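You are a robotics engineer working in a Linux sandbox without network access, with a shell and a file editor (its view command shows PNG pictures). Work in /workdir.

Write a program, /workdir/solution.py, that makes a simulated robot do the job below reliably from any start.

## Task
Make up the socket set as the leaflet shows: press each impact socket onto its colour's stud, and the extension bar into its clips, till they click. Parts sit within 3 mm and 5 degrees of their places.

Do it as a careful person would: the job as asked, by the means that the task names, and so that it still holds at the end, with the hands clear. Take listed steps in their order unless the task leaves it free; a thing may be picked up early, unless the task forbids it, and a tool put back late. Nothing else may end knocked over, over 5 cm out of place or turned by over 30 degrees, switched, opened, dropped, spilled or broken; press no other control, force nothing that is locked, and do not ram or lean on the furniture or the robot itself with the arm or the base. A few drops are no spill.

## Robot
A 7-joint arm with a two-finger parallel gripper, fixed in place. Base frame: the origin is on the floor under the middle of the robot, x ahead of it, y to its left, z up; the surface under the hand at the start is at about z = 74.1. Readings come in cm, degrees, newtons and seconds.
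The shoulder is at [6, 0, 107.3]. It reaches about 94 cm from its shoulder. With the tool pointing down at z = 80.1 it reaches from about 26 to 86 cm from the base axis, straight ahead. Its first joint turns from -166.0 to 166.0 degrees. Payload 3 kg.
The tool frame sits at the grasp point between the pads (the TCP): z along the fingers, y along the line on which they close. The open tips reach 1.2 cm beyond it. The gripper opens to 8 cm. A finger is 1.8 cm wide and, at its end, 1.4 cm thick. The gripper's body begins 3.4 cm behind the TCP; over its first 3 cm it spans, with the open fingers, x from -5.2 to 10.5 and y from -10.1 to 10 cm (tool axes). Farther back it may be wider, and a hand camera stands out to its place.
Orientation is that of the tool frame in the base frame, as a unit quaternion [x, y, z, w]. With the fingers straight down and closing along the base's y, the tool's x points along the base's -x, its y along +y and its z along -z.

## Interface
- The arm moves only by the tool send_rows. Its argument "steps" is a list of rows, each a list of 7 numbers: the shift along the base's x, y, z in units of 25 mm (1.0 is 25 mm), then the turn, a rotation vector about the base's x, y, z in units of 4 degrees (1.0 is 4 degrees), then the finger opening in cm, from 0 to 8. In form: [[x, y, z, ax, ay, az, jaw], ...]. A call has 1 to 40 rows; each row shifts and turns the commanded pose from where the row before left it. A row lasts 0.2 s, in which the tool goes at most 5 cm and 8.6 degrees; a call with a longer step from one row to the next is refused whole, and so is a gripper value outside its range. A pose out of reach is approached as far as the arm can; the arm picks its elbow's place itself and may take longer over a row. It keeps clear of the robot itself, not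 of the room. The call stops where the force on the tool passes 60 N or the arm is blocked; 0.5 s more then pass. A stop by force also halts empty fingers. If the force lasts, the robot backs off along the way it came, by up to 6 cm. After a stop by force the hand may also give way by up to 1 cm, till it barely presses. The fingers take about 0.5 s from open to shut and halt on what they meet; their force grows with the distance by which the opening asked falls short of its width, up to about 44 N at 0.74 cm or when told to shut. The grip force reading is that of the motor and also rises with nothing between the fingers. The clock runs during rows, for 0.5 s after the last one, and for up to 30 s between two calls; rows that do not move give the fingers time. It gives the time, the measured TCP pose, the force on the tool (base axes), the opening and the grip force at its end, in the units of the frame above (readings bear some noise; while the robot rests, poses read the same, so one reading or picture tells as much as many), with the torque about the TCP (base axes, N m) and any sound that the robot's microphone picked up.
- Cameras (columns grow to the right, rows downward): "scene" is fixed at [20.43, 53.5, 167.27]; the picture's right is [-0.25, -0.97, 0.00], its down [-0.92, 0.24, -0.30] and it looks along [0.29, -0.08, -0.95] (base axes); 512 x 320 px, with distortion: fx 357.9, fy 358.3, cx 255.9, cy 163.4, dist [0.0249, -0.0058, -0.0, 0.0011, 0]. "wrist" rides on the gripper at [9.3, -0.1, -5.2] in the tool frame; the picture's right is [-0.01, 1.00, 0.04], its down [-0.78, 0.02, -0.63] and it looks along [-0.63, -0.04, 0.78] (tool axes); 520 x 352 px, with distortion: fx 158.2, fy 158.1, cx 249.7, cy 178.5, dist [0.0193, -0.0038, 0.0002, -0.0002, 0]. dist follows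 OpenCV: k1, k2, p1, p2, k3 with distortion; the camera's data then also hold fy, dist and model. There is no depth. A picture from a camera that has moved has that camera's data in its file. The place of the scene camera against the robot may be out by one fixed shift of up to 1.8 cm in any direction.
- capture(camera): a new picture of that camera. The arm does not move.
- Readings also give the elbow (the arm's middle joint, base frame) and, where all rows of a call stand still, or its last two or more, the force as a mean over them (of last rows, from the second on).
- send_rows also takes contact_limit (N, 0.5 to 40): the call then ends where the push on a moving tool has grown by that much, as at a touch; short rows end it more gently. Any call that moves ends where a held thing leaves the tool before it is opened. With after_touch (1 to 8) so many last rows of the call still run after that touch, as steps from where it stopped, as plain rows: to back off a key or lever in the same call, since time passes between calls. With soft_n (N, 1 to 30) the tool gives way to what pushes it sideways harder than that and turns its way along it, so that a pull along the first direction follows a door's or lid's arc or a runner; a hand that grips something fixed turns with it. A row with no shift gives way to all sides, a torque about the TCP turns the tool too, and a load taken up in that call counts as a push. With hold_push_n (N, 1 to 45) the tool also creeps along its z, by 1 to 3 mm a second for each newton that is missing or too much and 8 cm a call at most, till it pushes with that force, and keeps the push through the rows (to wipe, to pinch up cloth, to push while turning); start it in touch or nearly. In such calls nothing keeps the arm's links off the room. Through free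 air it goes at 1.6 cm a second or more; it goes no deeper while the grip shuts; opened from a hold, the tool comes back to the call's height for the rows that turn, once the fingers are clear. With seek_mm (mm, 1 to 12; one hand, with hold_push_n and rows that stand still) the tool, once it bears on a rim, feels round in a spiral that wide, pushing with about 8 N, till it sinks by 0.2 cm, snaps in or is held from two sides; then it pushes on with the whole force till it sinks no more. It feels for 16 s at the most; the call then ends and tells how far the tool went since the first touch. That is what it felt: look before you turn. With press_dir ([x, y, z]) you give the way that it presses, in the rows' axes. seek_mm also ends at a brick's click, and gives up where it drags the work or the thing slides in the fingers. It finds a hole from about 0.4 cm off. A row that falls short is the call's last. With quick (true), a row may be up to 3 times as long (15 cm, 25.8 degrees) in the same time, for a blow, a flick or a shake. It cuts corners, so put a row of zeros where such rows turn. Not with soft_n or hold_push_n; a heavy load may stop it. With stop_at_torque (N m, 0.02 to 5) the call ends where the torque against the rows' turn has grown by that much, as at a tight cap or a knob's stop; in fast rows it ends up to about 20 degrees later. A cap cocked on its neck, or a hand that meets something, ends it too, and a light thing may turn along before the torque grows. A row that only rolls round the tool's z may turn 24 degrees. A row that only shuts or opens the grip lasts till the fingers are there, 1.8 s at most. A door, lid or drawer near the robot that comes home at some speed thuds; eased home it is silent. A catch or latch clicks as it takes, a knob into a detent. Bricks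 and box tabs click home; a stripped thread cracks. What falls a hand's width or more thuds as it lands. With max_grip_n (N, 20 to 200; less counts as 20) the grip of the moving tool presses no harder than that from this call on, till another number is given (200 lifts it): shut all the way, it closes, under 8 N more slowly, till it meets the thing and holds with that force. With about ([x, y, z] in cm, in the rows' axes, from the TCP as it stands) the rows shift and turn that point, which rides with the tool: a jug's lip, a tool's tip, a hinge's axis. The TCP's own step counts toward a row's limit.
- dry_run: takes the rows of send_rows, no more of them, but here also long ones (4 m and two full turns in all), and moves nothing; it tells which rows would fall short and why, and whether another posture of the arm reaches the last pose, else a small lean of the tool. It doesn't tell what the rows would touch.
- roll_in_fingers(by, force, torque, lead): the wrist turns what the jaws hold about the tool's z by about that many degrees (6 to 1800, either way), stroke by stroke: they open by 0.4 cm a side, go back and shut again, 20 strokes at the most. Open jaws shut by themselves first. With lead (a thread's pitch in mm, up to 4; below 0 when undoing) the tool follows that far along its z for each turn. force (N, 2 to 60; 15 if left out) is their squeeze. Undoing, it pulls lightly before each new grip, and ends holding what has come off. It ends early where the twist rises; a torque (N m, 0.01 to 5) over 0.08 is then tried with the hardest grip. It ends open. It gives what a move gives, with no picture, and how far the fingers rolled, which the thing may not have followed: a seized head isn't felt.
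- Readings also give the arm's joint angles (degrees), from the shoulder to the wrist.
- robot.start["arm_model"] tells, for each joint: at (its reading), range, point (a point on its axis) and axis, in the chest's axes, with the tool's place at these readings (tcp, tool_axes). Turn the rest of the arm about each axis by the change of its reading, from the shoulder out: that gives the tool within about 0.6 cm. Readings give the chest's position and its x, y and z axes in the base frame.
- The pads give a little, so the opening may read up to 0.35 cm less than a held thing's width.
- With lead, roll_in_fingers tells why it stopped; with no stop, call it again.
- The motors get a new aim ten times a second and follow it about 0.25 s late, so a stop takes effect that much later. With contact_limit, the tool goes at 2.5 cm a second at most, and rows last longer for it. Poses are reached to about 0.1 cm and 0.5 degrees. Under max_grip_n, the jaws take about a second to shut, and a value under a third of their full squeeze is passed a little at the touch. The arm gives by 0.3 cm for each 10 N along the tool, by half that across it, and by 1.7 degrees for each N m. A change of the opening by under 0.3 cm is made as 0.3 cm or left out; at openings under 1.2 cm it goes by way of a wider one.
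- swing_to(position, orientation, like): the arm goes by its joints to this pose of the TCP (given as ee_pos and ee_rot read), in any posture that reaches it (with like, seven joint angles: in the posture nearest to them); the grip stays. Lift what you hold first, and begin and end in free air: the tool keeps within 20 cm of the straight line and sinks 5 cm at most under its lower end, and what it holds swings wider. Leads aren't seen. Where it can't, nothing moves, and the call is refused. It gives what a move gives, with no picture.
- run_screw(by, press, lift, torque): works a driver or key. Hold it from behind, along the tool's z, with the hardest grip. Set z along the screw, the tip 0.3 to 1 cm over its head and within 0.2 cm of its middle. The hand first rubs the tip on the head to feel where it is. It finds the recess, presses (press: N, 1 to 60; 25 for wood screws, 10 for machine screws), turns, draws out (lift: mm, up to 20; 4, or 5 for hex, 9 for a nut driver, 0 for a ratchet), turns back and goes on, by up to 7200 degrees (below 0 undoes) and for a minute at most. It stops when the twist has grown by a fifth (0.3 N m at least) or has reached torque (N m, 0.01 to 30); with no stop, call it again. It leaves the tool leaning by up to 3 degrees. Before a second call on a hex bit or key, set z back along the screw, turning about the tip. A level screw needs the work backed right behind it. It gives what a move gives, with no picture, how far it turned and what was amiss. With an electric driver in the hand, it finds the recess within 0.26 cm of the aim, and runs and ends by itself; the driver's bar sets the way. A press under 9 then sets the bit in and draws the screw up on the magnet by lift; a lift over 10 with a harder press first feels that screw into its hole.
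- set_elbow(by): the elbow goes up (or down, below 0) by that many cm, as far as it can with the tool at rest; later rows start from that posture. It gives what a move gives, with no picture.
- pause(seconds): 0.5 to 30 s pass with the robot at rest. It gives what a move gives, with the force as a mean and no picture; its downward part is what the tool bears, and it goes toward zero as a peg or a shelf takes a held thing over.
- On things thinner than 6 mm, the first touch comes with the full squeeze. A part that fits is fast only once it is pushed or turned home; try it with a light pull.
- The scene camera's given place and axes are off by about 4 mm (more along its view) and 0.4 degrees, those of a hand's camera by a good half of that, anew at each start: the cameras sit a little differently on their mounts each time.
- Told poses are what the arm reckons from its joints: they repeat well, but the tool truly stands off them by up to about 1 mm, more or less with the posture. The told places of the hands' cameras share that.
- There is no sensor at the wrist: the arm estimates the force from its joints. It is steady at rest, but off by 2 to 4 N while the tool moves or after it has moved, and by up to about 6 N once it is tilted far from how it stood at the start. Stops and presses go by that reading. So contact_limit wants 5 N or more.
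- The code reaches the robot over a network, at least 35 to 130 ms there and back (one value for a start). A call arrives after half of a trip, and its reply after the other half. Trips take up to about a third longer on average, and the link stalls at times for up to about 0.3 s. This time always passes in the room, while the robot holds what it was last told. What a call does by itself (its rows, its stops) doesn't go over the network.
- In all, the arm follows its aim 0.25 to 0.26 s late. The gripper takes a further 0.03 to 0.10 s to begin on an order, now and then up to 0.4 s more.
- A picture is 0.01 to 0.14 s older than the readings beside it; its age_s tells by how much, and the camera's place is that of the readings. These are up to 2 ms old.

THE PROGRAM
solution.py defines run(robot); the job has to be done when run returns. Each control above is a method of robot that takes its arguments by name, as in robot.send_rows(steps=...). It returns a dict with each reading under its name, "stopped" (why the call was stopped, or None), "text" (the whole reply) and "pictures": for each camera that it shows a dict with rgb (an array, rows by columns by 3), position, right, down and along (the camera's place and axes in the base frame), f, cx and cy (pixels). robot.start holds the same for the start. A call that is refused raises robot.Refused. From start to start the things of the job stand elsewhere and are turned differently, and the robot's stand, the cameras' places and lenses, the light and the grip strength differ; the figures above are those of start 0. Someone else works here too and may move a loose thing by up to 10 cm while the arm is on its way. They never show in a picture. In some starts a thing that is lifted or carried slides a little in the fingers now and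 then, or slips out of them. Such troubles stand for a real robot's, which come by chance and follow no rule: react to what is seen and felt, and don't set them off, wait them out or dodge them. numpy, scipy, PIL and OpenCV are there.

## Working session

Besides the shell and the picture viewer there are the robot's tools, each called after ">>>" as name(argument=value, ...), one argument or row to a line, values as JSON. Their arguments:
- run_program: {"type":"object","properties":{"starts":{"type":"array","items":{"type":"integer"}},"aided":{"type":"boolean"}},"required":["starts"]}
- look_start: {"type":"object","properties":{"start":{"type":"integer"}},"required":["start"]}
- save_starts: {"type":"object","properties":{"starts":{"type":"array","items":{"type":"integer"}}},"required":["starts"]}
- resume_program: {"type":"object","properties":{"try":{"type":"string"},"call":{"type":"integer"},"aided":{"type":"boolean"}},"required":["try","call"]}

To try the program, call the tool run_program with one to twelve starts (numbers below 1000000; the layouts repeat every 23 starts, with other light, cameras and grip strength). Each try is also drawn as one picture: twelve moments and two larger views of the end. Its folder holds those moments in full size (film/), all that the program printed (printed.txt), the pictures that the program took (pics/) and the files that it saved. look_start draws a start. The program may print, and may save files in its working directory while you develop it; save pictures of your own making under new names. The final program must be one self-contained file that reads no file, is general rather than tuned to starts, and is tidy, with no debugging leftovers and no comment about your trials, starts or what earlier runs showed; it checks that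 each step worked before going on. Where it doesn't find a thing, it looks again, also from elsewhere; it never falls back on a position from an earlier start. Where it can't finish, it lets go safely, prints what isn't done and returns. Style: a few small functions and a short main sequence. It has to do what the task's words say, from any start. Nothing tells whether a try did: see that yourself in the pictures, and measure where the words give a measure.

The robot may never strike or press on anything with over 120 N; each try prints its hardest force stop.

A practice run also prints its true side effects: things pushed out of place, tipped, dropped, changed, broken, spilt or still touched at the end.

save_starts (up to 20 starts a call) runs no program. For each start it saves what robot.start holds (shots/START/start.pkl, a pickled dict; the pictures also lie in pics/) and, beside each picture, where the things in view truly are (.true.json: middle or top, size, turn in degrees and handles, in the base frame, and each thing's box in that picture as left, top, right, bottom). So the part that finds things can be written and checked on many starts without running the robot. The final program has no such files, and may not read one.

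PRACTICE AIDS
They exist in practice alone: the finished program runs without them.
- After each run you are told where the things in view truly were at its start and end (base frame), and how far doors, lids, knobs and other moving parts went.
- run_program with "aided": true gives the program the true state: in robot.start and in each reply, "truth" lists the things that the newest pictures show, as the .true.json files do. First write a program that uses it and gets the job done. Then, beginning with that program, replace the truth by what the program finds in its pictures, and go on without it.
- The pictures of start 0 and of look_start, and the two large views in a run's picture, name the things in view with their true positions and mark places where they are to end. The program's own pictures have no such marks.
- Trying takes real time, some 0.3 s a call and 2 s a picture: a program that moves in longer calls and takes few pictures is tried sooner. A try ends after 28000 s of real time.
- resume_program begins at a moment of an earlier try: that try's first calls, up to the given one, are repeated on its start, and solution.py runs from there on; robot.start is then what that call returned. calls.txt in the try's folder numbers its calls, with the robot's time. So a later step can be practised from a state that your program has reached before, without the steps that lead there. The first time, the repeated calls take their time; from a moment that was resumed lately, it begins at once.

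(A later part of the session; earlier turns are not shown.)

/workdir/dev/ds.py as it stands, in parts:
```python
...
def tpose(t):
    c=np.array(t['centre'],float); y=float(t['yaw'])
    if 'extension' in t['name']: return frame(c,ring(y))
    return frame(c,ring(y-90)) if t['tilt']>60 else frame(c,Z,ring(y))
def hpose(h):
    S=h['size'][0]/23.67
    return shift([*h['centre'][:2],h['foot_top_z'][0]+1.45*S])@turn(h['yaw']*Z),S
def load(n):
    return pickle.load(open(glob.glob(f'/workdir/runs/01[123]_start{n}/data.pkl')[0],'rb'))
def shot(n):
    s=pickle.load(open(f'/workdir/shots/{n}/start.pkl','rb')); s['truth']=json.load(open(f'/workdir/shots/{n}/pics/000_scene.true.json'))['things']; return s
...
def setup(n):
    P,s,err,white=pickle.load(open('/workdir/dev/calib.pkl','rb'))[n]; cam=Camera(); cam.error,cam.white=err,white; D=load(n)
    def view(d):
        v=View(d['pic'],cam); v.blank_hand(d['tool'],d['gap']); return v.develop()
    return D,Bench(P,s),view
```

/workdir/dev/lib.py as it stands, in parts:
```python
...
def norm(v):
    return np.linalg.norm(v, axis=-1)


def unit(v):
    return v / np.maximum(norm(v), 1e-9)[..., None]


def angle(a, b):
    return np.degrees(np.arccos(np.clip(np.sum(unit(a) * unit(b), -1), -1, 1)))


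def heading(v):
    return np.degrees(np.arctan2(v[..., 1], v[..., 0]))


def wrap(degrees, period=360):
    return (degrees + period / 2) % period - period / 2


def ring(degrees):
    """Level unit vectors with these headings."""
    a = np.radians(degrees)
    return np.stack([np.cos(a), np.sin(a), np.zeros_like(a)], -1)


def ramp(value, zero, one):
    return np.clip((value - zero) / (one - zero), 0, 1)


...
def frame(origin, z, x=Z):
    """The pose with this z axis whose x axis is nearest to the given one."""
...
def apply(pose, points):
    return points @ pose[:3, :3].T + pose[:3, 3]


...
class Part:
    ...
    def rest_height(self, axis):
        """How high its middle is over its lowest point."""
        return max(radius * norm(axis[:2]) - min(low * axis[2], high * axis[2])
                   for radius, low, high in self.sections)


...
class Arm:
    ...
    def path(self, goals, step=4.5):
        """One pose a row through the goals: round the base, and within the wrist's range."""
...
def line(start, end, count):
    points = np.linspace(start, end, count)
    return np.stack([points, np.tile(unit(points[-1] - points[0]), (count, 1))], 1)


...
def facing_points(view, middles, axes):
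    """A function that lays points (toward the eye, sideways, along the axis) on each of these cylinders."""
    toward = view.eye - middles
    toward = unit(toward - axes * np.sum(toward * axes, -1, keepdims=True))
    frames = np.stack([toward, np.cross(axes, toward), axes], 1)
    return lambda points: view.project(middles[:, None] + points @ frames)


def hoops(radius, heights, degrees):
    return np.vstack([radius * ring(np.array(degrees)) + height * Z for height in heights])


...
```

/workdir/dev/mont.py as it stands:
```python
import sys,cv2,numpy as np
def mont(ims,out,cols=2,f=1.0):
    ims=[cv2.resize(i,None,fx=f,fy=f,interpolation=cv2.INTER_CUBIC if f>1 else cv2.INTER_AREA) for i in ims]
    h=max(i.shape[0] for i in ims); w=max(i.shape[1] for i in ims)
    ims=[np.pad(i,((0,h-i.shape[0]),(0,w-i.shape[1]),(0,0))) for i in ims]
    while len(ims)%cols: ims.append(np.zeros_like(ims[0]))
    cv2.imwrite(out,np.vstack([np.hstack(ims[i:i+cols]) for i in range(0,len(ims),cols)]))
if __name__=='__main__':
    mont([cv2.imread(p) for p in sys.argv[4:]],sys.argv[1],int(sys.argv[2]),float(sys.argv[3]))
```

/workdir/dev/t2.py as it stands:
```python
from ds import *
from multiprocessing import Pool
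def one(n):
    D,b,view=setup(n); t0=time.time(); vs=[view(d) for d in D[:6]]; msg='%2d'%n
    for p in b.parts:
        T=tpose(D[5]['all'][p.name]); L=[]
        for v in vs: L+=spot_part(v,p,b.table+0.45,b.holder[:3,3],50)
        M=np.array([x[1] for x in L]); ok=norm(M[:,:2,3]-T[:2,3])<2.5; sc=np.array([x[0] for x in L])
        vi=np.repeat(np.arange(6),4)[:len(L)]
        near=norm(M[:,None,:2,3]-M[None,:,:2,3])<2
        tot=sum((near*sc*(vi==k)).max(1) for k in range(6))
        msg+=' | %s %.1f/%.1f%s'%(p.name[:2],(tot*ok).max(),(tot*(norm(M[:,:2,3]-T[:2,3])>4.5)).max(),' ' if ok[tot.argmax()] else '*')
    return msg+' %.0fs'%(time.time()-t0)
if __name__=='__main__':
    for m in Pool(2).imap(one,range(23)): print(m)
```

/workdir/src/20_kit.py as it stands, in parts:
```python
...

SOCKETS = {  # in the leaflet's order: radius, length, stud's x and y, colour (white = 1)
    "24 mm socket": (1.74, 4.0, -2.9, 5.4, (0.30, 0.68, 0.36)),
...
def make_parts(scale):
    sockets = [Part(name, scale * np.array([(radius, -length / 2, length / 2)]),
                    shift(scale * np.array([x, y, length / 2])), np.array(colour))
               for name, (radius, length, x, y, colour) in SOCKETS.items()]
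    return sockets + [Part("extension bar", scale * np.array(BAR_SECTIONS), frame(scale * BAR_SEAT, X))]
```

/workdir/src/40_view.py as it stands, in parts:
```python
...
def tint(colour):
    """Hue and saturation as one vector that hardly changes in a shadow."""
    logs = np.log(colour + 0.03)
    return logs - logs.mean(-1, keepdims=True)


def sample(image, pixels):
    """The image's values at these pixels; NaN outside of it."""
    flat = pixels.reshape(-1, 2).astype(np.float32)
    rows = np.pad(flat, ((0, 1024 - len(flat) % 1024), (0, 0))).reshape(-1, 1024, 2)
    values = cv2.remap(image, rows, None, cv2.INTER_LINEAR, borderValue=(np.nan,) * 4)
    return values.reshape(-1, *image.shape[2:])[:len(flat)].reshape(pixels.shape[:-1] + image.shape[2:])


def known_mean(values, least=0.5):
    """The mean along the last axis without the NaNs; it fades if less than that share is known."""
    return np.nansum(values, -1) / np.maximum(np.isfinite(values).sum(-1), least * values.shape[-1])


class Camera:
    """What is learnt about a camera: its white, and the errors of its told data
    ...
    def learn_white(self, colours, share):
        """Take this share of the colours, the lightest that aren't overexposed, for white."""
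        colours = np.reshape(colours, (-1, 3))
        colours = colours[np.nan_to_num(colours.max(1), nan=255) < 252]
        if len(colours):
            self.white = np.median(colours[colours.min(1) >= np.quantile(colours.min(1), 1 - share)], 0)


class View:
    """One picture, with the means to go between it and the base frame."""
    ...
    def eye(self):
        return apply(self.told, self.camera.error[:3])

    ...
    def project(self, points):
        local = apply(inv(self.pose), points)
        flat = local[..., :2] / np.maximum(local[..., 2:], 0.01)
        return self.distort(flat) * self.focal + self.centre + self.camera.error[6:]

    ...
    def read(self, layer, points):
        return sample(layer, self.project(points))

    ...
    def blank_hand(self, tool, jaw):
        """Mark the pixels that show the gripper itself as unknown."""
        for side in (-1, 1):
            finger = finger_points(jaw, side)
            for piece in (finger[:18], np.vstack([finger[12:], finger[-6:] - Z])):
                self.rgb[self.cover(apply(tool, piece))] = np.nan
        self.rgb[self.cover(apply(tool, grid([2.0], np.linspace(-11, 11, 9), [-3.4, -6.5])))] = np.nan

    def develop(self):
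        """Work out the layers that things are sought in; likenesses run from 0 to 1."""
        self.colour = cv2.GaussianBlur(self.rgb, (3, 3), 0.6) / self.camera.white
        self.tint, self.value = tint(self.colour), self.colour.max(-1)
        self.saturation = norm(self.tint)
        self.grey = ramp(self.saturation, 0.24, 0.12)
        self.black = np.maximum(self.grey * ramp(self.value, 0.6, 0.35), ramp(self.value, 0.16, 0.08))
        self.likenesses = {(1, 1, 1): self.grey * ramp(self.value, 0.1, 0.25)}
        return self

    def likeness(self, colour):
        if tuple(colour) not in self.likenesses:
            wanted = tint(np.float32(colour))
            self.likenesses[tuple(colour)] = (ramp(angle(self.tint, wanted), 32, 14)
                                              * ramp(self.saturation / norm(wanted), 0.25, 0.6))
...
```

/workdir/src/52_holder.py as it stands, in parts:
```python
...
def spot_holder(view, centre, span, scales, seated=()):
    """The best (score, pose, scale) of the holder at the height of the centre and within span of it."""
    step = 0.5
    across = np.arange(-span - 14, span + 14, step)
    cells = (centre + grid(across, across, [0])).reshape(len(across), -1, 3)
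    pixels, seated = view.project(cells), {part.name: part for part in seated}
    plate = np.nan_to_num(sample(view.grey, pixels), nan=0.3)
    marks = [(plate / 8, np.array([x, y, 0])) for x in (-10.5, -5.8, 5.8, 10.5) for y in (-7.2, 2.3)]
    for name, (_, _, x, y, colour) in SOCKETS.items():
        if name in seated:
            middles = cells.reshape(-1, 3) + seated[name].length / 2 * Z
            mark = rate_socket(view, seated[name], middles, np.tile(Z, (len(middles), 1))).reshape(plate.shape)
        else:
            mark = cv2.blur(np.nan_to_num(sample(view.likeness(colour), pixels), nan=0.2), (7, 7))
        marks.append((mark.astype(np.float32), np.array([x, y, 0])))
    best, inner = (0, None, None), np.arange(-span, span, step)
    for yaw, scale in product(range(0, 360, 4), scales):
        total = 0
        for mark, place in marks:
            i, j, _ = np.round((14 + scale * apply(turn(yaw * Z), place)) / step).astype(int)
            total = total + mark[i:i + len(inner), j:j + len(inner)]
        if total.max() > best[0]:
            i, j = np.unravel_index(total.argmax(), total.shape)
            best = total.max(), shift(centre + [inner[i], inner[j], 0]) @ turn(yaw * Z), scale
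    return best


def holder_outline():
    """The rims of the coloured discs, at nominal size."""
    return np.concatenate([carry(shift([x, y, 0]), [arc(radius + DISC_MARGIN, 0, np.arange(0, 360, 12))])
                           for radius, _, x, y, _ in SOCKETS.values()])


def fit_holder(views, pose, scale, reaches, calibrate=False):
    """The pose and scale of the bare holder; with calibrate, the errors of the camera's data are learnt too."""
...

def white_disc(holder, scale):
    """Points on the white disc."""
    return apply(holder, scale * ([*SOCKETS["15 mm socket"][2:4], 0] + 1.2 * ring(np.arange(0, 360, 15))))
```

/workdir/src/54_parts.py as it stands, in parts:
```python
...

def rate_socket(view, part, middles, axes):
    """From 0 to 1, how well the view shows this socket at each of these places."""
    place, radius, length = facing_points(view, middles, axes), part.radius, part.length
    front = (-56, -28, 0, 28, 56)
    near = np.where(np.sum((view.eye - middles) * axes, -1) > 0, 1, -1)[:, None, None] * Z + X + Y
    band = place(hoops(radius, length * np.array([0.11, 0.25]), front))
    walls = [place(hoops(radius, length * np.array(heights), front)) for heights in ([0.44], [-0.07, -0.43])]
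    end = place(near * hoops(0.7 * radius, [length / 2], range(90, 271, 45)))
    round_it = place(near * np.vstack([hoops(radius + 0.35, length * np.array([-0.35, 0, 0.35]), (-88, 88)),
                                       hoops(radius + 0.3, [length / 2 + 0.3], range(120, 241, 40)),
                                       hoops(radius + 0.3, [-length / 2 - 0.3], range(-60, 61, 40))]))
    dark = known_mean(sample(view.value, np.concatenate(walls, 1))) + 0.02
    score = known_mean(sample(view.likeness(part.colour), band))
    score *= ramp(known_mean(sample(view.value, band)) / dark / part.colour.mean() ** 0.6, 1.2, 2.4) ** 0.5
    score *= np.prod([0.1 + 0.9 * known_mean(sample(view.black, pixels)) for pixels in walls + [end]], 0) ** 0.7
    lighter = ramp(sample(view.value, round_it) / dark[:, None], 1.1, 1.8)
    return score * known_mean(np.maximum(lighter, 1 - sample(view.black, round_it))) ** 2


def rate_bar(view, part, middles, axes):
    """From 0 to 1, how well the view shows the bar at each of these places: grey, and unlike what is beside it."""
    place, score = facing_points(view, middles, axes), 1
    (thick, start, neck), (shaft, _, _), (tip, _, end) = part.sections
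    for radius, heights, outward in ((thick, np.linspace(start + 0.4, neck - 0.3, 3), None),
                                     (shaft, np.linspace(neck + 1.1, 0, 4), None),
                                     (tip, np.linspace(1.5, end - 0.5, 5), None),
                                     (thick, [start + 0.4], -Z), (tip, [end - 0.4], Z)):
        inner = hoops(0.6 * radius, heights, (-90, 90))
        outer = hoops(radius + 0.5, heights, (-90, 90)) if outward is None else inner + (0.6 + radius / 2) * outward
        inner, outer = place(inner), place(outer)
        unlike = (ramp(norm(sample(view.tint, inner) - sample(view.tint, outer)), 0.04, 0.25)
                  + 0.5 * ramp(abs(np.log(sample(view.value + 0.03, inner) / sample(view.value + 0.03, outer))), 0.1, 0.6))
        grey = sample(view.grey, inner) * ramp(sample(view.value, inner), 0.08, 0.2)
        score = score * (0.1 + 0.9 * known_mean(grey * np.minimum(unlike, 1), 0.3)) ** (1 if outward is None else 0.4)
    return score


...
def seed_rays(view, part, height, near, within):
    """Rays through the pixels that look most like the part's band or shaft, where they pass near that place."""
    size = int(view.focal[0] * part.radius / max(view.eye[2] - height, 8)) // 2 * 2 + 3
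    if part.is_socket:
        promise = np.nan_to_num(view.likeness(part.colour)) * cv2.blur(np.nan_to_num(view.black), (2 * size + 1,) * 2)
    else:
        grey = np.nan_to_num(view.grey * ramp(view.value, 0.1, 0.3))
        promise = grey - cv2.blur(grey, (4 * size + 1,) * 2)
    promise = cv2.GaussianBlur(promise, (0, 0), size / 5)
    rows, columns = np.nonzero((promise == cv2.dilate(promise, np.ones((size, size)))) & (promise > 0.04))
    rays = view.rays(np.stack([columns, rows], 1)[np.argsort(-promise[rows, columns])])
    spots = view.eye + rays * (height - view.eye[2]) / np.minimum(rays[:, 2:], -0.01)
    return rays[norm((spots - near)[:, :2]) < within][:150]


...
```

View /workdir/v/a.png

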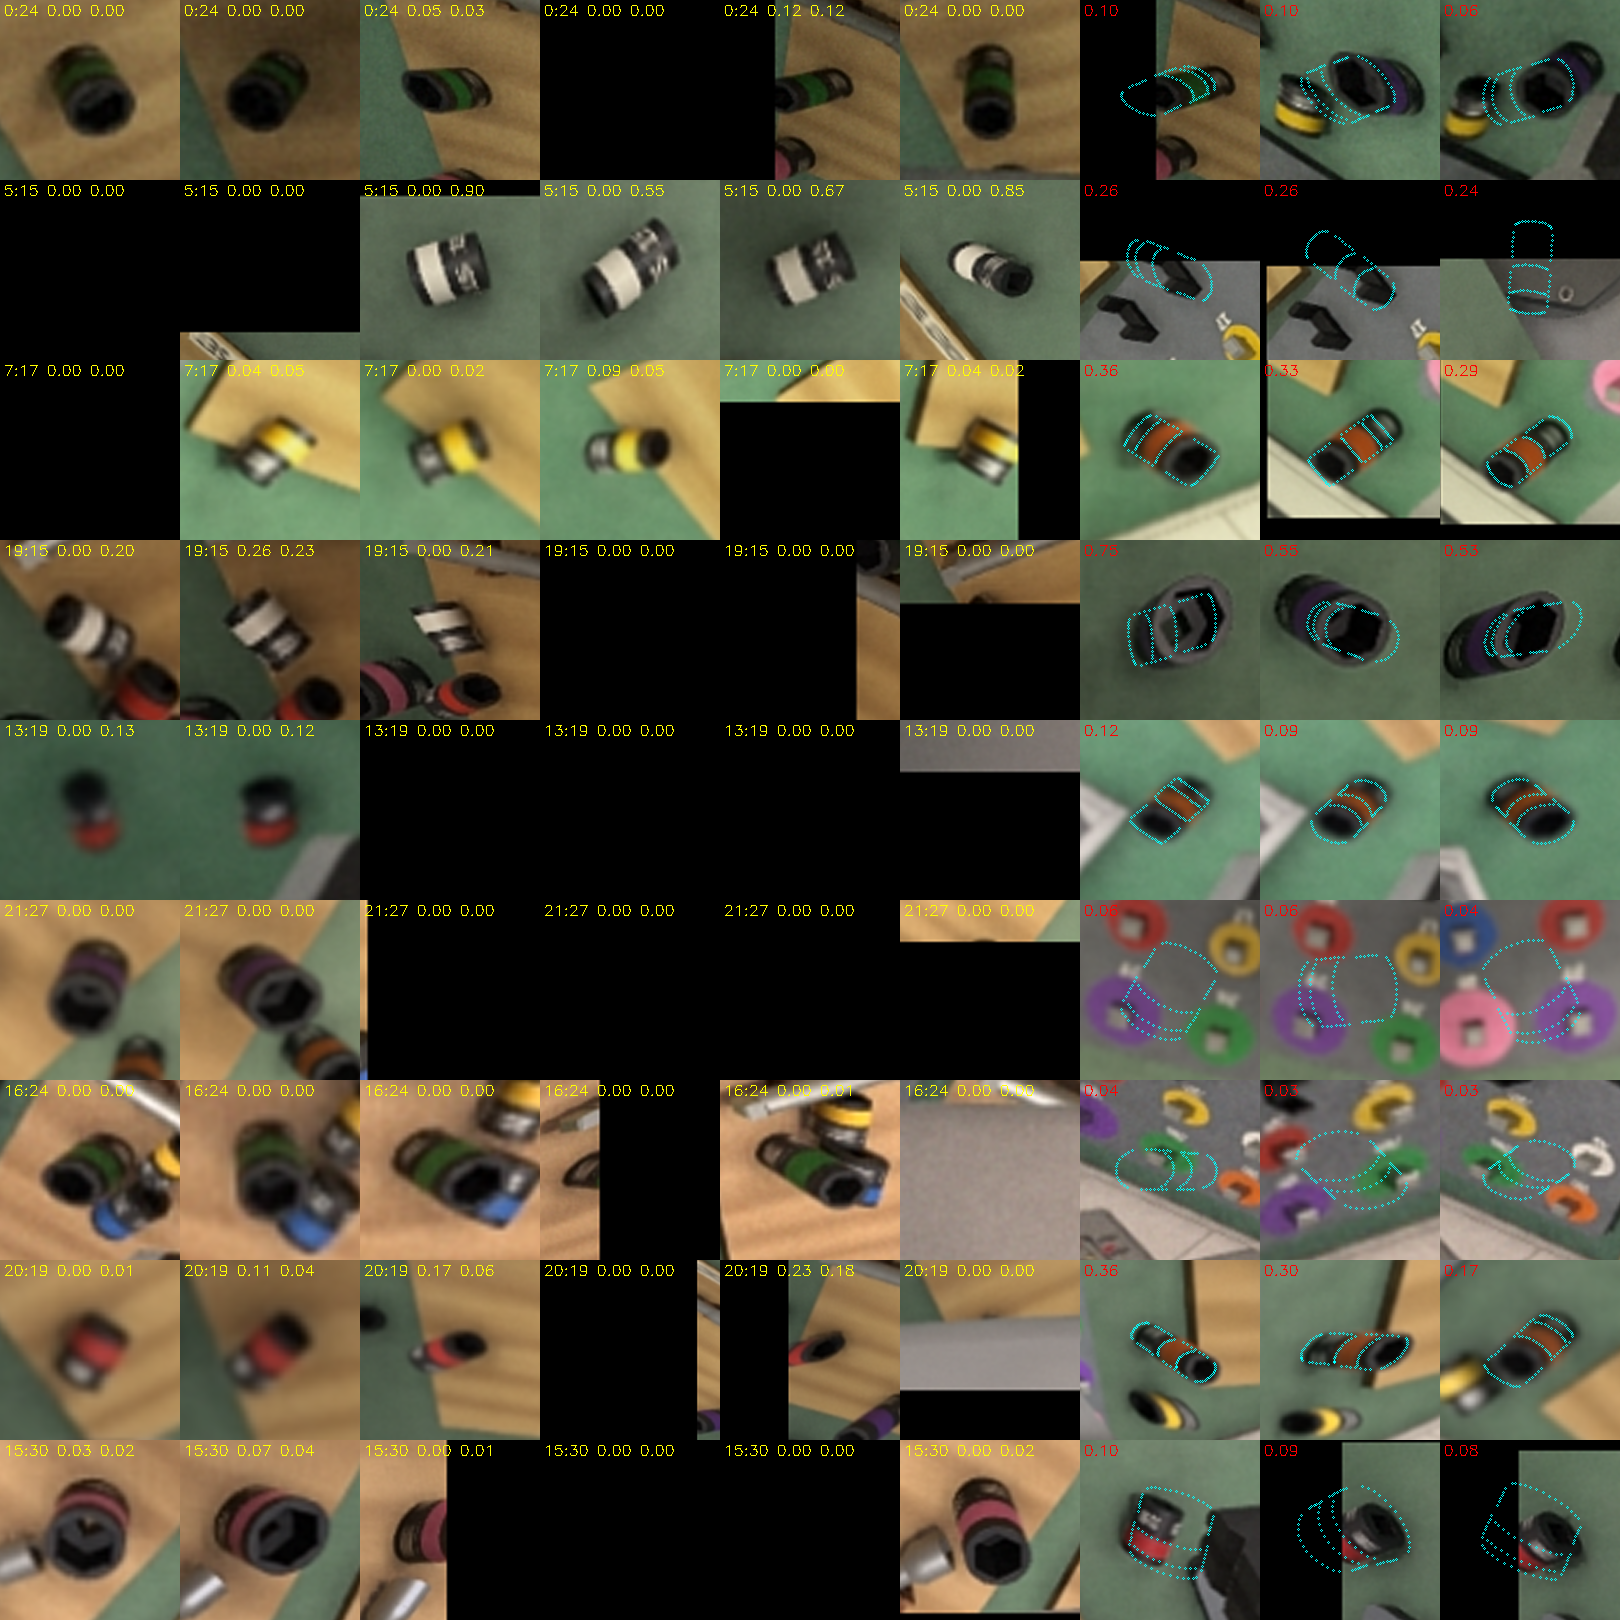

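```bash
cd /workdir/dev && cat > t4.py <<'EOF'
from ds import *
import warnings; warnings.simplefilter('ignore')
R=[]
for n in range(23):
    D,b,view=setup(n)
    if n==8: view(D[0]).camera.error=np.array([-0.29,0.36,0.31,-0.02,0.18,-0.15,-0.06,-0.01])
    hv=[view(d) for d in D[6:11]]
    for i,p in enumerate(b.parts[:8]):
        disc=np.nanmedian(np.concatenate([v.read(v.colour,apply(hpose(d['all']['socket holder'])[0],p.seat[:3,3]*[1,1,0]+(p.radius-0.05)*ring(np.arange(0,360,20)))) for v,d in zip(hv,D[6:11])]),0)
        for d in D:
            if d['tag'] in('look '+p.name,'pre '+p.name):
                v=view(d); t=d['all'][p.name]; T=tpose(t)
                if 3<t['tilt']<87 or t['tilt']>93: continue
                place=facing_points(v,T[None,:3,3],T[None,:3,2]); f=(-40,-20,0,20,40)
                band=np.nanmedian(sample(v.colour,place(hoops(p.radius,p.length*np.array([.14,.22]),f)))[0],0)
                body=np.nanmedian(sample(v.colour,place(hoops(p.radius,p.length*np.array([-.07,.43,-.44]),f)))[0],0)
                g=np.nanmedian(sample(v.colour,v.project(T[:3,3]-p.rest_height(T[:3,2])*Z+4*ring(np.arange(0,360,15)))),0)
                R.append((n,i,t['tilt']>45,band,body,g,disc))
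pickle.dump(R,open('bands.pkl','wb'))
EOF
python3 t4.py; python3 - <<'EOF'
import sys; sys.path.insert(0,'/workdir/dev')
from ds import *
R=[r for r in pickle.load(open('/workdir/dev/bands.pkl','rb')) if np.isfinite(np.r_[r[3],r[4],r[5],r[6]]).all()]
B=np.array([[1,0,-1],[-1,2,-1]])/np.array([[2**.5],[6**.5]])
cols=[(0,170,0),(0,120,255),(200,120,255),(160,0,120),(0,210,230),(120,120,120),(255,80,0),(0,0,220)]
ims=[]
for mode in range(4):
    im=np.full((600,700,3),255,np.uint8); cv2.line(im,(280,0),(280,600),(200,)*3); cv2.line(im,(0,300),(700,300),(200,)*3)
    for n,i,ly,band,body,g,disc in R:
        t=[tint(band),tint(band)-tint(body),tint(band)-(0.15 if ly else 0.55)*tint(g),tint(disc)][mode]; q=(B@t*[200,-200]+[280,300]).astype(int)
        cv2.circle(im,tuple(q),4,cols[i],-1 if g[0]>g[1] else 1)
        if mode==0: cv2.circle(im,tuple((B@tint(body)*[200,-200]+[280,300]).astype(int)),1,(0,0,0))
        if mode==3: cv2.circle(im,tuple((B@tint(g)*[200,-200]+[280,300]).astype(int)),1,(0,0,0))
    ims.append(im)
mont(ims,'/workdir/v/a.png',2)
for i in range(8): print(i,np.percentile([r[3].max() for r in R if r[1]==i],(0,10,50,90)),np.percentile([r[3].max()/r[4].max() for r in R if r[1]==i],(0,10,50,90)),np.percentile([r[4].max() for r in R if r[1]==i],(0,50,90,100)),np.percentile([r[5].max()/r[4].max() for r in R if r[1]==i],(0,10,50)))
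EOF
```

```text
0 [0.14 0.16 0.19 0.25] [0.98 1.57 2.31 2.85] [0.05 0.09 0.16 0.34] [0.95 2.18 3.25]
1 [0.26 0.32 0.4  0.55] [0.96 1.98 2.93 4.61] [0.06 0.13 0.23 0.4 ] [1.14 1.74 2.77]
2 [0.22 0.25 0.32 0.5 ] [0.89 1.21 3.27 5.45] [0.04 0.11 0.24 0.32] [0.96 1.38 2.53]
3 [0.15 0.16 0.23 0.33] [1.15 1.77 2.05 2.82] [0.05 0.12 0.15 0.2 ] [1.62 2.03 3.04]
4 [0.44 0.55 0.71 1.  ] [2.56 3.21 3.81 4.37] [0.12 0.19 0.25 0.29] [1.31 1.74 2.24]
5 [0.43 0.47 0.61 0.87] [2.4  3.09 4.06 4.64] [0.1  0.17 0.23 0.3 ] [1.34 1.61 2.38]
6 [0.26 0.36 0.48 0.71] [0.9  1.65 2.7  3.33] [0.09 0.18 0.26 0.69] [1.21 1.6  2.34]
7 [0.25 0.36 0.47 0.62] [1.05 1.65 3.05 3.59] [0.1  0.16 0.24 0.47] [0.77 1.5  2.  ]
```

View /workdir/v/a.png

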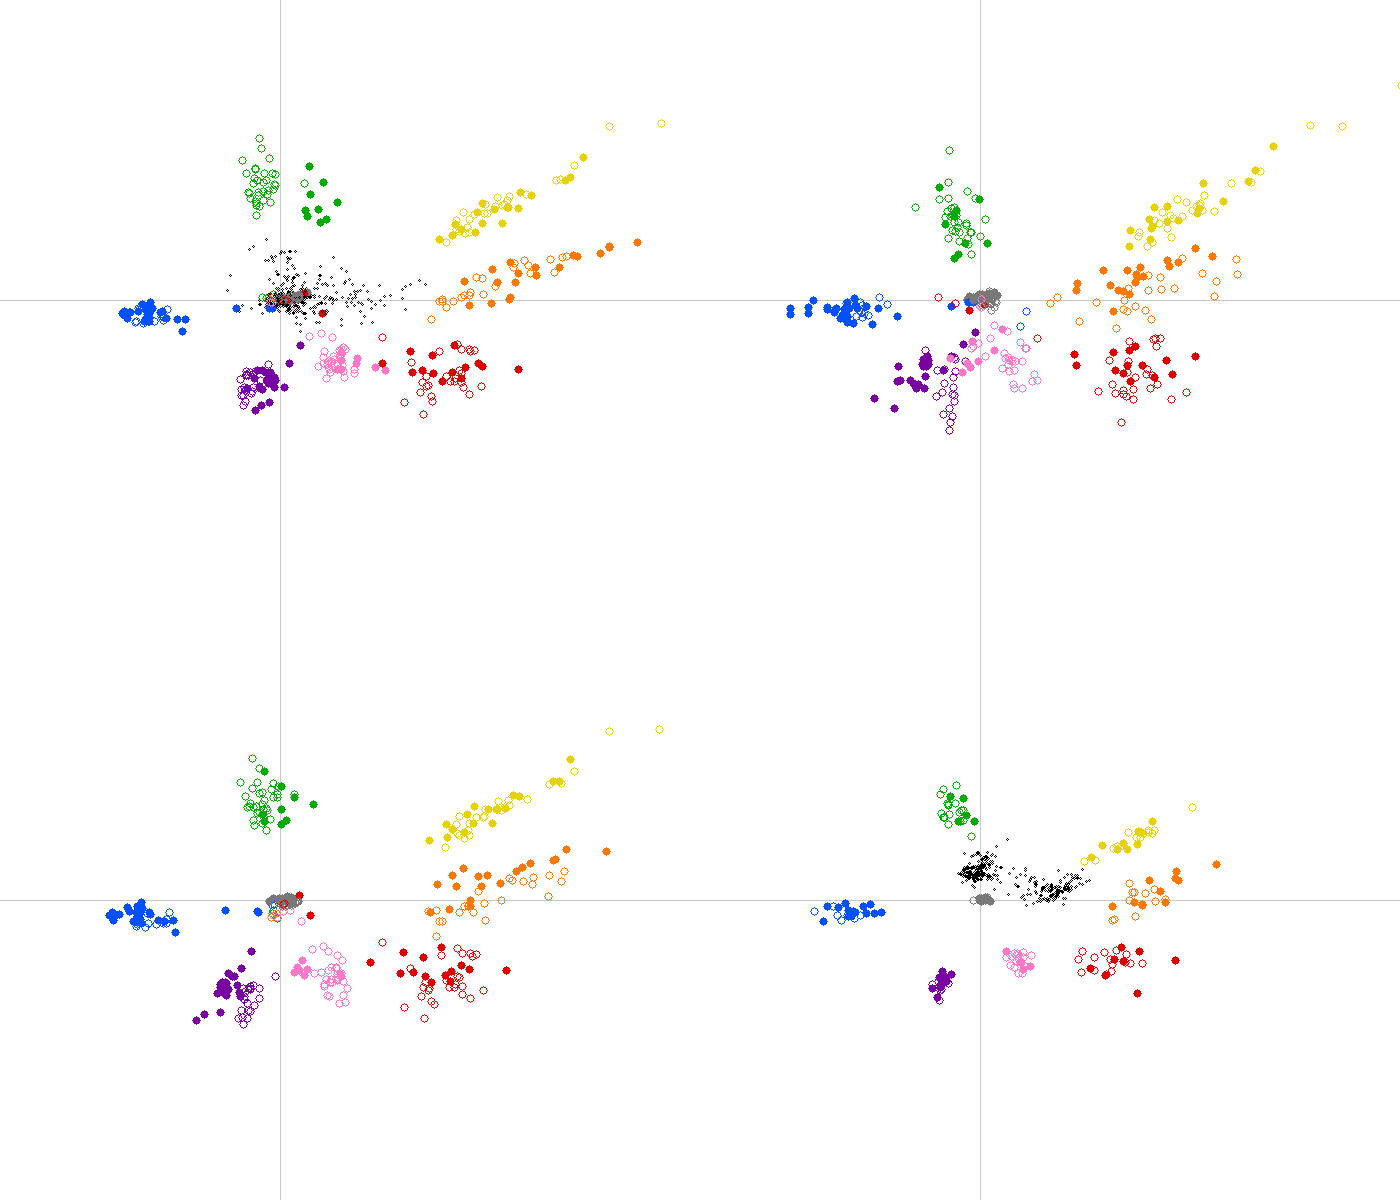

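```bash
cd /workdir && python3 - <<'EOF'
s=open('/workdir/src/20_kit.py').read()
a=s.index("SOCKETS = {"); b=s.index("DISC_MARGIN")
s=s[:a]+'''Colour = namedtuple("Colour", "hue spread saturation")
WHITE = Colour(0, 180, 0)
SOCKETS = {  # in the leaflet's order: radius, length, stud's x and y, colour
    "24 mm socket": (1.74, 4.0, -2.9, 5.4, Colour(88, 32, 0.42)),  # green
    "22 mm socket": (1.61, 3.8, -8.7, 5.4, Colour(1, 11, 0.8)),  # orange
    "30 mm socket": (2.16, 4.0, 8.7, 5.4, Colour(-47, 20, 0.27)),  # pink
    "27 mm socket": (1.95, 4.0, 2.9, 5.4, Colour(-93, 28, 0.27)),  # purple
    "17 mm socket": (1.28, 3.8, -2.9, -0.4, Colour(27, 12, 0.8)),  # yellow
    "15 mm socket": (1.25, 3.8, -8.7, -0.4, WHITE),
    "21 mm socket": (1.54, 3.8, 8.7, -0.4, Colour(183, 25, 0.4)),  # blue
    "19 mm socket": (1.40, 3.8, 2.9, -0.4, Colour(-25, 15, 0.65)),  # red
}
TABLE_COLOUR = Colour(110, 55, 0.08)
BOARD_COLOUR = Colour(9, 15, 0.22)
'''+s[b:]
s=s.replace("np.array(colour))","colour)")
open('/workdir/src/20_kit.py','w').write(s)
s=open('/workdir/src/40_view.py').read()
s=s.replace('''    """Hue and saturation as one vector that hardly changes in a shadow."""
    logs = np.log(colour + 0.03)
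    return logs - logs.mean(-1, keepdims=True)
''','''    """A vector that hardly changes in a shadow: its heading is the hue, its length the saturation."""
    return np.log(colour + 0.03) @ unit(np.float32([[1, 0, -1], [-1, 2, -1]])).T
''')
s=s[:s.index("    def develop")]+'''    def develop(self):
        """Work out the layers in which things are sought."""
        colour = cv2.GaussianBlur(self.rgb, (3, 3), 0.5) / self.camera.white
        self.tint, self.value = tint(colour), colour.max(-1) + 0.02
        self.likenesses = {WHITE: ramp(norm(self.tint), 0.26, 0.14)}
        return self

    def likeness(self, colour):
        """For each pixel, from 0 to 1, how like this colour it is, be it light or dark."""
        if colour not in self.likenesses:
            self.likenesses[colour] = (ramp(abs(wrap(heading(self.tint) - colour.hue)) - colour.spread, 6, -1)
                                       * ramp(norm(self.tint) / colour.saturation, 0.5, 0.95))
        return self.likenesses[colour]
'''
open('/workdir/src/40_view.py','w').write(s)
s=open('/workdir/src/52_holder.py').read().replace("view.grey","view.likeness(WHITE)").replace("view.likeness(colour)","view.likeness(pale)").replace("            mark = cv2.blur","            pale = colour._replace(saturation=0.7 * colour.saturation)\n            mark = cv2.blur")
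open('/workdir/src/52_holder.py','w').write(s)
s=open('/workdir/src/54_parts.py').read()
a=s.index("def rate_socket"); b=s.index("def rate_bar")
s=s[:a]+'''def rate_socket(view, part, middles, axes):
    """From 0 to 1, how well the view shows this socket at each of these places:
    a band of its colour on a body that is darker than the band and than the ground."""
    place, radius, length = facing_points(view, middles, axes), part.radius, part.length
    near = np.where(np.sum((view.eye - middles) * axes, -1) > 0, 1, -1)[:, None, None] * Z + X + Y
    band, above, below = (place(hoops(radius, length * np.array(heights), range(-56, 57, 28)))
                          for heights in ([0.1, 0.26], [0.44], [-0.07, -0.43]))
    inside, outside = (sample(view.value, place(near * np.vstack([
        hoops(radius + out, [-0.4 * length, 0, 0.4 * length], (-88, 88)),
        hoops(radius + out, [length / 2 + max(out, 0)], range(120, 241, 40)),
        hoops(radius + max(out, 0), [-length / 2 - out], range(-60, 61, 40))]))) for out in (-0.28, 0.3))
    likeness = view.likeness(part.colour)
    light = known_mean(sample(view.value, band), 0.1) + 1e-3
    score = known_mean(sample(likeness, band)) * known_mean(ramp(outside / inside, 1.0, 1.5), 0.7) ** 2
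    score *= known_mean(ramp(inside, 0.6, 0.3))
    for wall in (above, below):
        share = sample(view.value, wall) / light[:, None]
        unlike = ramp(share, 0.9, 0.4) if part.colour == WHITE else 1 - sample(likeness, wall) * ramp(share, 0.4, 0.9)
        score *= 0.1 + 0.9 * known_mean(unlike)
    return score * (ramp(light, 0.2, 0.4) if part.colour == WHITE else ramp(light, 0.08, 0.14))


'''+s[b:]
s=s.replace("sample(view.value + 0.03, inner) / sample(view.value + 0.03, outer)","sample(view.value, inner) / sample(view.value, outer)").replace("sample(view.grey, inner) * ramp(sample(view.value, inner), 0.08, 0.2)","sample(view.likeness(WHITE), inner) * ramp(sample(view.value, inner), 0.1, 0.22)")
a=s.index("    if part.is_socket:\n        promise"); b=s.index("    rows, columns = np.nonzero")
s=s[:a]+'''    if part.is_socket:
        darkest = cv2.erode(np.nan_to_num(view.value, nan=1), np.ones((size + 2, size + 2)))
        promise = view.likeness(part.colour) * ramp(view.value / darkest, 1, 4) * ramp(darkest, 0.5, 0.25)
        promise = np.nan_to_num(promise * ramp(view.value, 0.08, 0.5 if part.colour == WHITE else 0.2))
    else:
        grey = np.nan_to_num(view.likeness(WHITE) * ramp(view.value, 0.1, 0.3))
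        promise = grey - cv2.blur(grey, (4 * size + 1,) * 2)
    promise = cv2.GaussianBlur(promise, (0, 0), size / 5)
'''+s[b:]
open('/workdir/src/54_parts.py','w').write(s)
s=open('/workdir/src/52_holder.py').read()
s+='''

def sight_holder(view, near, span):
    """The pose and scale of the bare holder as this view alone shows them, or None."""
    score, pose, scale = spot_holder(view, near, span, (0.94, 1.0, 1.06))
    pose, scale, on_edge = fit_holder([view], pose, scale, (0.8, 0.5, 0.3))
    return (pose, scale) if score > 3.5 and known_mean(on_edge[0]) > 0.7 else None


def calibrate(views, near):
    """Learn the camera's errors and its white from the views in which the holder stands as in the
    last one that shows it; gives the holder's pose and scale, or None if there are too few such views."""
    sightings = [(view, *sighting) for view in views if (sighting := sight_holder(view, near, 14))]
    sightings = [(view, pose, scale) for view, pose, scale in sightings
                 if norm((pose - sightings[-1][1])[:2, 3]) < 2.5 and angle(pose[:3, 0], sightings[-1][1][:3, 0]) < 2]
    if len(sightings) < 5:
        return None
    views, poses, scales = zip(*sightings)
    eyes, middles = np.array([view.eye for view in views]), np.array(poses)[:, :3, 3]
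    across = np.eye(3) - unit(middles - eyes)[:, None] * unit(middles - eyes)[..., None]
    middle = np.linalg.solve(across.sum(0), np.einsum("nij,nj->i", across, eyes))
    scale = np.median(scales * norm(middle - eyes) / norm(middles - eyes))
    pose, scale, on_edge = fit_holder(views, frame(middle, Z, poses[-1][:3, 0]), scale,
                                      (0.9, 0.8, 0.6, 0.4, 0.25, 0.15), calibrate=True)
    disc = apply(pose, scale * ([*SOCKETS["15 mm socket"][2:4], 0] + 1.2 * ring(np.arange(0, 360, 15))))
    views[0].camera.learn_white([view.read(view.rgb, disc) for view in views], 0.5)
    return (pose, scale) if known_mean(on_edge, 0.1).min() > 0.7 else None
'''
s=s[:s.index("def white_disc")]+s[s.index("def sight_holder"):]
open('/workdir/src/52_holder.py','w').write(s)
EOF
dev/build.sh; cat > dev/t1.py <<'EOF'
from ds import *
out={}
for n in range(23):
    D=load(n); H,S=hpose(D[0]['all']['socket holder']); t0=time.time()
    v=View(shot(n)['pictures']['scene'],Camera()); v.camera.learn_white(v.rgb,0.04); v.develop()
    sc,P,s=spot_holder(v,np.array([20,0,75.5]),75,(0.94,1.0,1.06))
    msg='%2d scene %.1f %.1f'%(n,sc,norm((P-H)[:2,3]))
    cam=Camera(); vs=[View(d['pic'],cam) for d in D[:14]]; cam.learn_white([v.rgb for v in vs[:4]],0.04); w0=cam.white
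    for v,d in zip(vs,D): v.blank_hand(d['tool'],d['gap']); v.develop()
    r=calibrate(vs[:11],P[:3,3]); H,S=hpose(D[10]['all']['socket holder'])
    if r is None: r=calibrate(vs[:7],P[:3,3]); H,S=hpose(D[0]['all']['socket holder']); msg+=' (early)'
    P,s=r
    print(msg,(P-H)[:3,3],'%.3f'%(s-S),cam.error[[2,6,7]],end=' | ' if n%2==0 else '\n')
    out[n]=(P,s,cam.error,cam.white)
pickle.dump(out,open('/workdir/dev/calib.pkl','wb'))
EOF
cd dev; python3 t1.py; echo; OMP_NUM_THREADS=1 python3 t2.py
```

```text
 0 scene 7.3 1.4 [-0.01  0.03  0.  ] 0.003 [0.29 0.01 0.14] |  1 scene 6.8 0.5 [-0.01 -0.02 -0.06] 0.004 [ 0.48  0.16 -0.5 ]
 2 scene 5.9 0.6 [ 0.    0.03 -0.01] 0.005 [ 0.78 -0.12 -0.02] |  3 scene 6.1 1.9 [-0.03 -0.07 -0.09] 0.003 [0.19 0.4  0.18]
 4 scene 6.6 1.6 [ 0.04 -0.05 -0.04] 0.002 [-0.1   0.08  0.48] |  5 scene 7.2 0.7 [ 0.11 -0.07 -0.03] 0.000 [ 0.52  0.28 -0.27]
 6 scene 6.8 2.0 [-0.03  0.02 -0.02] 0.003 [-0.33  0.01  0.02] |  7 scene 7.0 0.9 (early) [ 0.02 -0.02  0.  ] 0.004 [0.4  0.55 0.04]
 8 scene 5.9 0.5 [ 0.05 -0.14 -0.11] 0.004 [ 0.31 -0.11  0.06] |  9 scene 6.6 0.9 [-0.05 -0.   -0.12] 0.000 [0.5  0.23 0.32]
10 scene 7.5 0.4 [-0.05 -0.01 -0.03] -0.001 [-0.02  0.05  0.62] | 11 scene 5.8 1.2 [-0.05 -0.01  0.  ] 0.004 [0.22 0.02 0.2 ]
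12 scene 3.7 1.4 [ 0.05  0.03 -0.02] 0.000 [-0.24  0.28  0.15] | 13 scene 6.2 1.3 [-0.07  0.02  0.05] 0.004 [-0.34  0.1   0.18]
14 scene 7.1 1.6 [-0.01 -0.01 -0.06] 0.006 [0.13 0.22 0.15] | 15 scene 6.7 1.8 (early) [-0.   -0.11 -0.13] 0.000 [0.07 0.7  0.01]
16 scene 7.1 1.4 [ 0.04 -0.04 -0.11] 0.001 [-0.41 -0.01  0.14] | 17 scene 4.0 0.8 [-0.04 -0.03 -0.03] 0.002 [ 0.4  -0.18  0.46]
18 scene 4.4 1.1 [-0.01 -0.04  0.02] 0.005 [ 0.25 -0.07  0.22] | 19 scene 7.5 0.4 [ 0.08 -0.07 -0.01] 0.006 [ 0.54  0.03 -0.13]
20 scene 7.1 2.2 (early) [ 0.02 -0.09  0.11] 0.001 [-0.    0.41  0.56] | 21 scene 6.3 1.0 [-0.13 -0.11 -0.12] 0.000 [-0.3  -0.4   0.16]

 0 | 24 2.8/0.1  | 22 2.4/0.4  | 30 1.9/0.2  | 27 1.3/0.0  | 17 3.1/0.6  | 15 1.7/0.7  | 21 1.6/0.1  | 19 3.8/0.7  | ex 3.6/0.8  6s
 1 | 24 2.7/0.0  | 22 0.9/0.1  | 30 1.1/0.4  | 27 1.5/0.0  | 17 2.1/0.0  | 15 3.4/0.4  | 21 1.3/0.1  | 19 1.9/0.1  | ex 3.1/0.6  6s
 2 | 24 2.8/0.0  | 22 1.6/0.5  | 30 1.8/0.1  | 27 2.5/0.0  | 17 0.6/0.2  | 15 1.4/0.4  | 21 2.0/0.1  | 19 2.7/0.0  | ex 2.3/0.6  6s
 3 | 24 2.7/0.0  | 22 1.6/0.2  | 30 1.2/0.1  | 27 1.6/0.0  | 17 3.0/0.1  | 15 1.2/0.5  | 21 2.0/0.1  | 19 1.7/0.3  | ex 2.6/0.8  5s
 4 | 24 1.0/0.0  | 22 0.9/0.1  | 30 1.1/0.1  | 27 1.7/0.0  | 17 1.0/0.0  | 15 2.1/0.5  | 21 1.7/0.1  | 19 1.0/0.0  | ex 3.1/0.6  5s
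 5 | 24 1.3/0.0  | 22 1.2/0.2  | 30 1.1/0.0  | 27 1.5/0.0  | 17 2.2/0.1  | 15 3.2/0.4  | 21 1.3/0.0  | 19 2.4/0.0  | ex 4.0/0.3  4s
 6 | 24 1.7/0.0  | 22 0.5/0.1  | 30 1.0/0.1  | 27 0.5/0.0  | 17 0.6/0.0  | 15 1.9/0.2  | 21 0.7/0.0  | 19 1.0/0.1  | ex 2.0/0.5  3s
 7 | 24 0.8/0.1  | 22 1.7/0.1  | 30 1.3/0.2  | 27 1.1/0.0  | 17 1.4/0.1  | 15 2.0/0.4  | 21 1.0/0.0  | 19 1.7/0.6  | ex 2.6/0.5  5s
 8 | 24 3.4/0.0  | 22 3.0/0.2  | 30 2.3/0.9  | 27 1.4/0.1  | 17 1.2/0.1  | 15 3.0/0.4  | 21 1.8/0.1  | 19 2.5/0.2  | ex 2.9/0.5  5s
 9 | 24 2.0/0.0  | 22 1.0/0.2  | 30 1.0/0.3  | 27 2.5/0.0  | 17 2.8/0.0  | 15 1.7/0.2  | 21 3.0/0.0  | 19 1.9/0.1  | ex 3.0/0.6  5s
10 | 24 1.4/0.0  | 22 1.5/0.2  | 30 0.6/0.1  | 27 0.7/0.0  | 17 2.0/0.1  | 15 0.3/0.2  | 21 0.7/0.1  | 19 2.4/0.2  | ex 4.5/0.7  5s
11 | 24 2.1/0.0  | 22 0.9/0.1  | 30 2.1/0.3  | 27 1.2/0.0  | 17 1.8/0.1  | 15 2.2/0.3  | 21 2.0/0.0  | 19 2.8/0.1  | ex 4.0/0.8  5s
12 | 24 0.9/0.0  | 22 1.5/0.3  | 30 1.0/0.1  | 27 1.5/0.0  | 17 1.0/0.3  | 15 0.1/0.3* | 21 0.6/0.0  | 19 0.6/1.2* | ex 1.1/0.3  5s
13 | 24 0.9/0.1  | 22 1.0/0.1  | 30 0.7/0.1  | 27 0.9/0.0  | 17 0.9/0.0  | 15 0.2/0.2  | 21 0.9/0.0  | 19 0.0/0.1* | ex 2.5/0.6  5s
14 | 24 1.8/0.0  | 22 1.1/0.5  | 30 1.0/0.5  | 27 3.0/0.0  | 17 1.8/0.2  | 15 1.3/0.3  | 21 2.9/0.0  | 19 2.1/1.1  | ex 1.3/0.6  5s
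15 | 24 2.9/0.0  | 22 3.1/0.3  | 30 1.5/0.6  | 27 2.7/0.0  | 17 2.0/0.0  | 15 1.2/0.5  | 21 1.7/0.1  | 19 3.8/0.6  | ex 1.7/0.5  5s
16 | 24 1.3/0.0  | 22 0.7/0.3  | 30 1.3/0.7  | 27 3.0/0.8  | 17 1.1/0.1  | 15 2.0/0.3  | 21 1.0/0.0  | 19 1.9/0.5  | ex 3.0/0.4  5s
17 | 24 1.2/0.0  | 22 1.4/0.2  | 30 2.1/0.1  | 27 1.0/0.0  | 17 1.6/0.0  | 15 1.4/0.3  | 21 1.7/0.1  | 19 1.8/0.1  | ex 3.3/0.5  5s
18 | 24 1.8/0.0  | 22 1.6/0.1  | 30 1.3/0.2  | 27 1.9/0.1  | 17 1.1/0.0  | 15 1.6/0.2  | 21 2.4/0.0  | 19 1.6/0.1  | ex 2.9/0.6  5s
19 | 24 3.0/0.0  | 22 2.5/0.3  | 30 1.7/0.0  | 27 2.0/0.0  | 17 2.2/0.1  | 15 1.5/0.7  | 21 2.9/0.1  | 19 1.1/0.1  | ex 3.0/0.8  5s
20 | 24 1.3/0.0  | 22 1.2/0.0  | 30 0.7/0.3  | 27 2.4/0.0  | 17 0.6/0.0  | 15 0.7/0.5  | 21 1.3/0.0  | 19 1.3/0.1  | ex 3.8/0.6  3s
21 | 24 1.1/0.0  | 22 0.8/0.3  | 30 1.6/0.2  | 27 0.9/0.0  | 17 2.6/0.0  | 15 0.6/0.3  | 21 1.6/0.1  | 19 3.3/0.2  | ex 2.3/0.8  3s
22 | 24 1.2/0.0  | 22 0.8/0.3  | 30 1.3/0.2  | 27 2.0/0.0  | 17 1.6/0.2  | 15 2.7/0.4  | 21 1.5/0.1  | 19 3.1/0.0  | ex 3.0/0.6  4sTraceback (most recent call last):
  File "/workdir/dev/t1.py", line 12, in <module>
    P,s=r
    ^^^
TypeError: cannot unpack non-iterable NoneType object
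```

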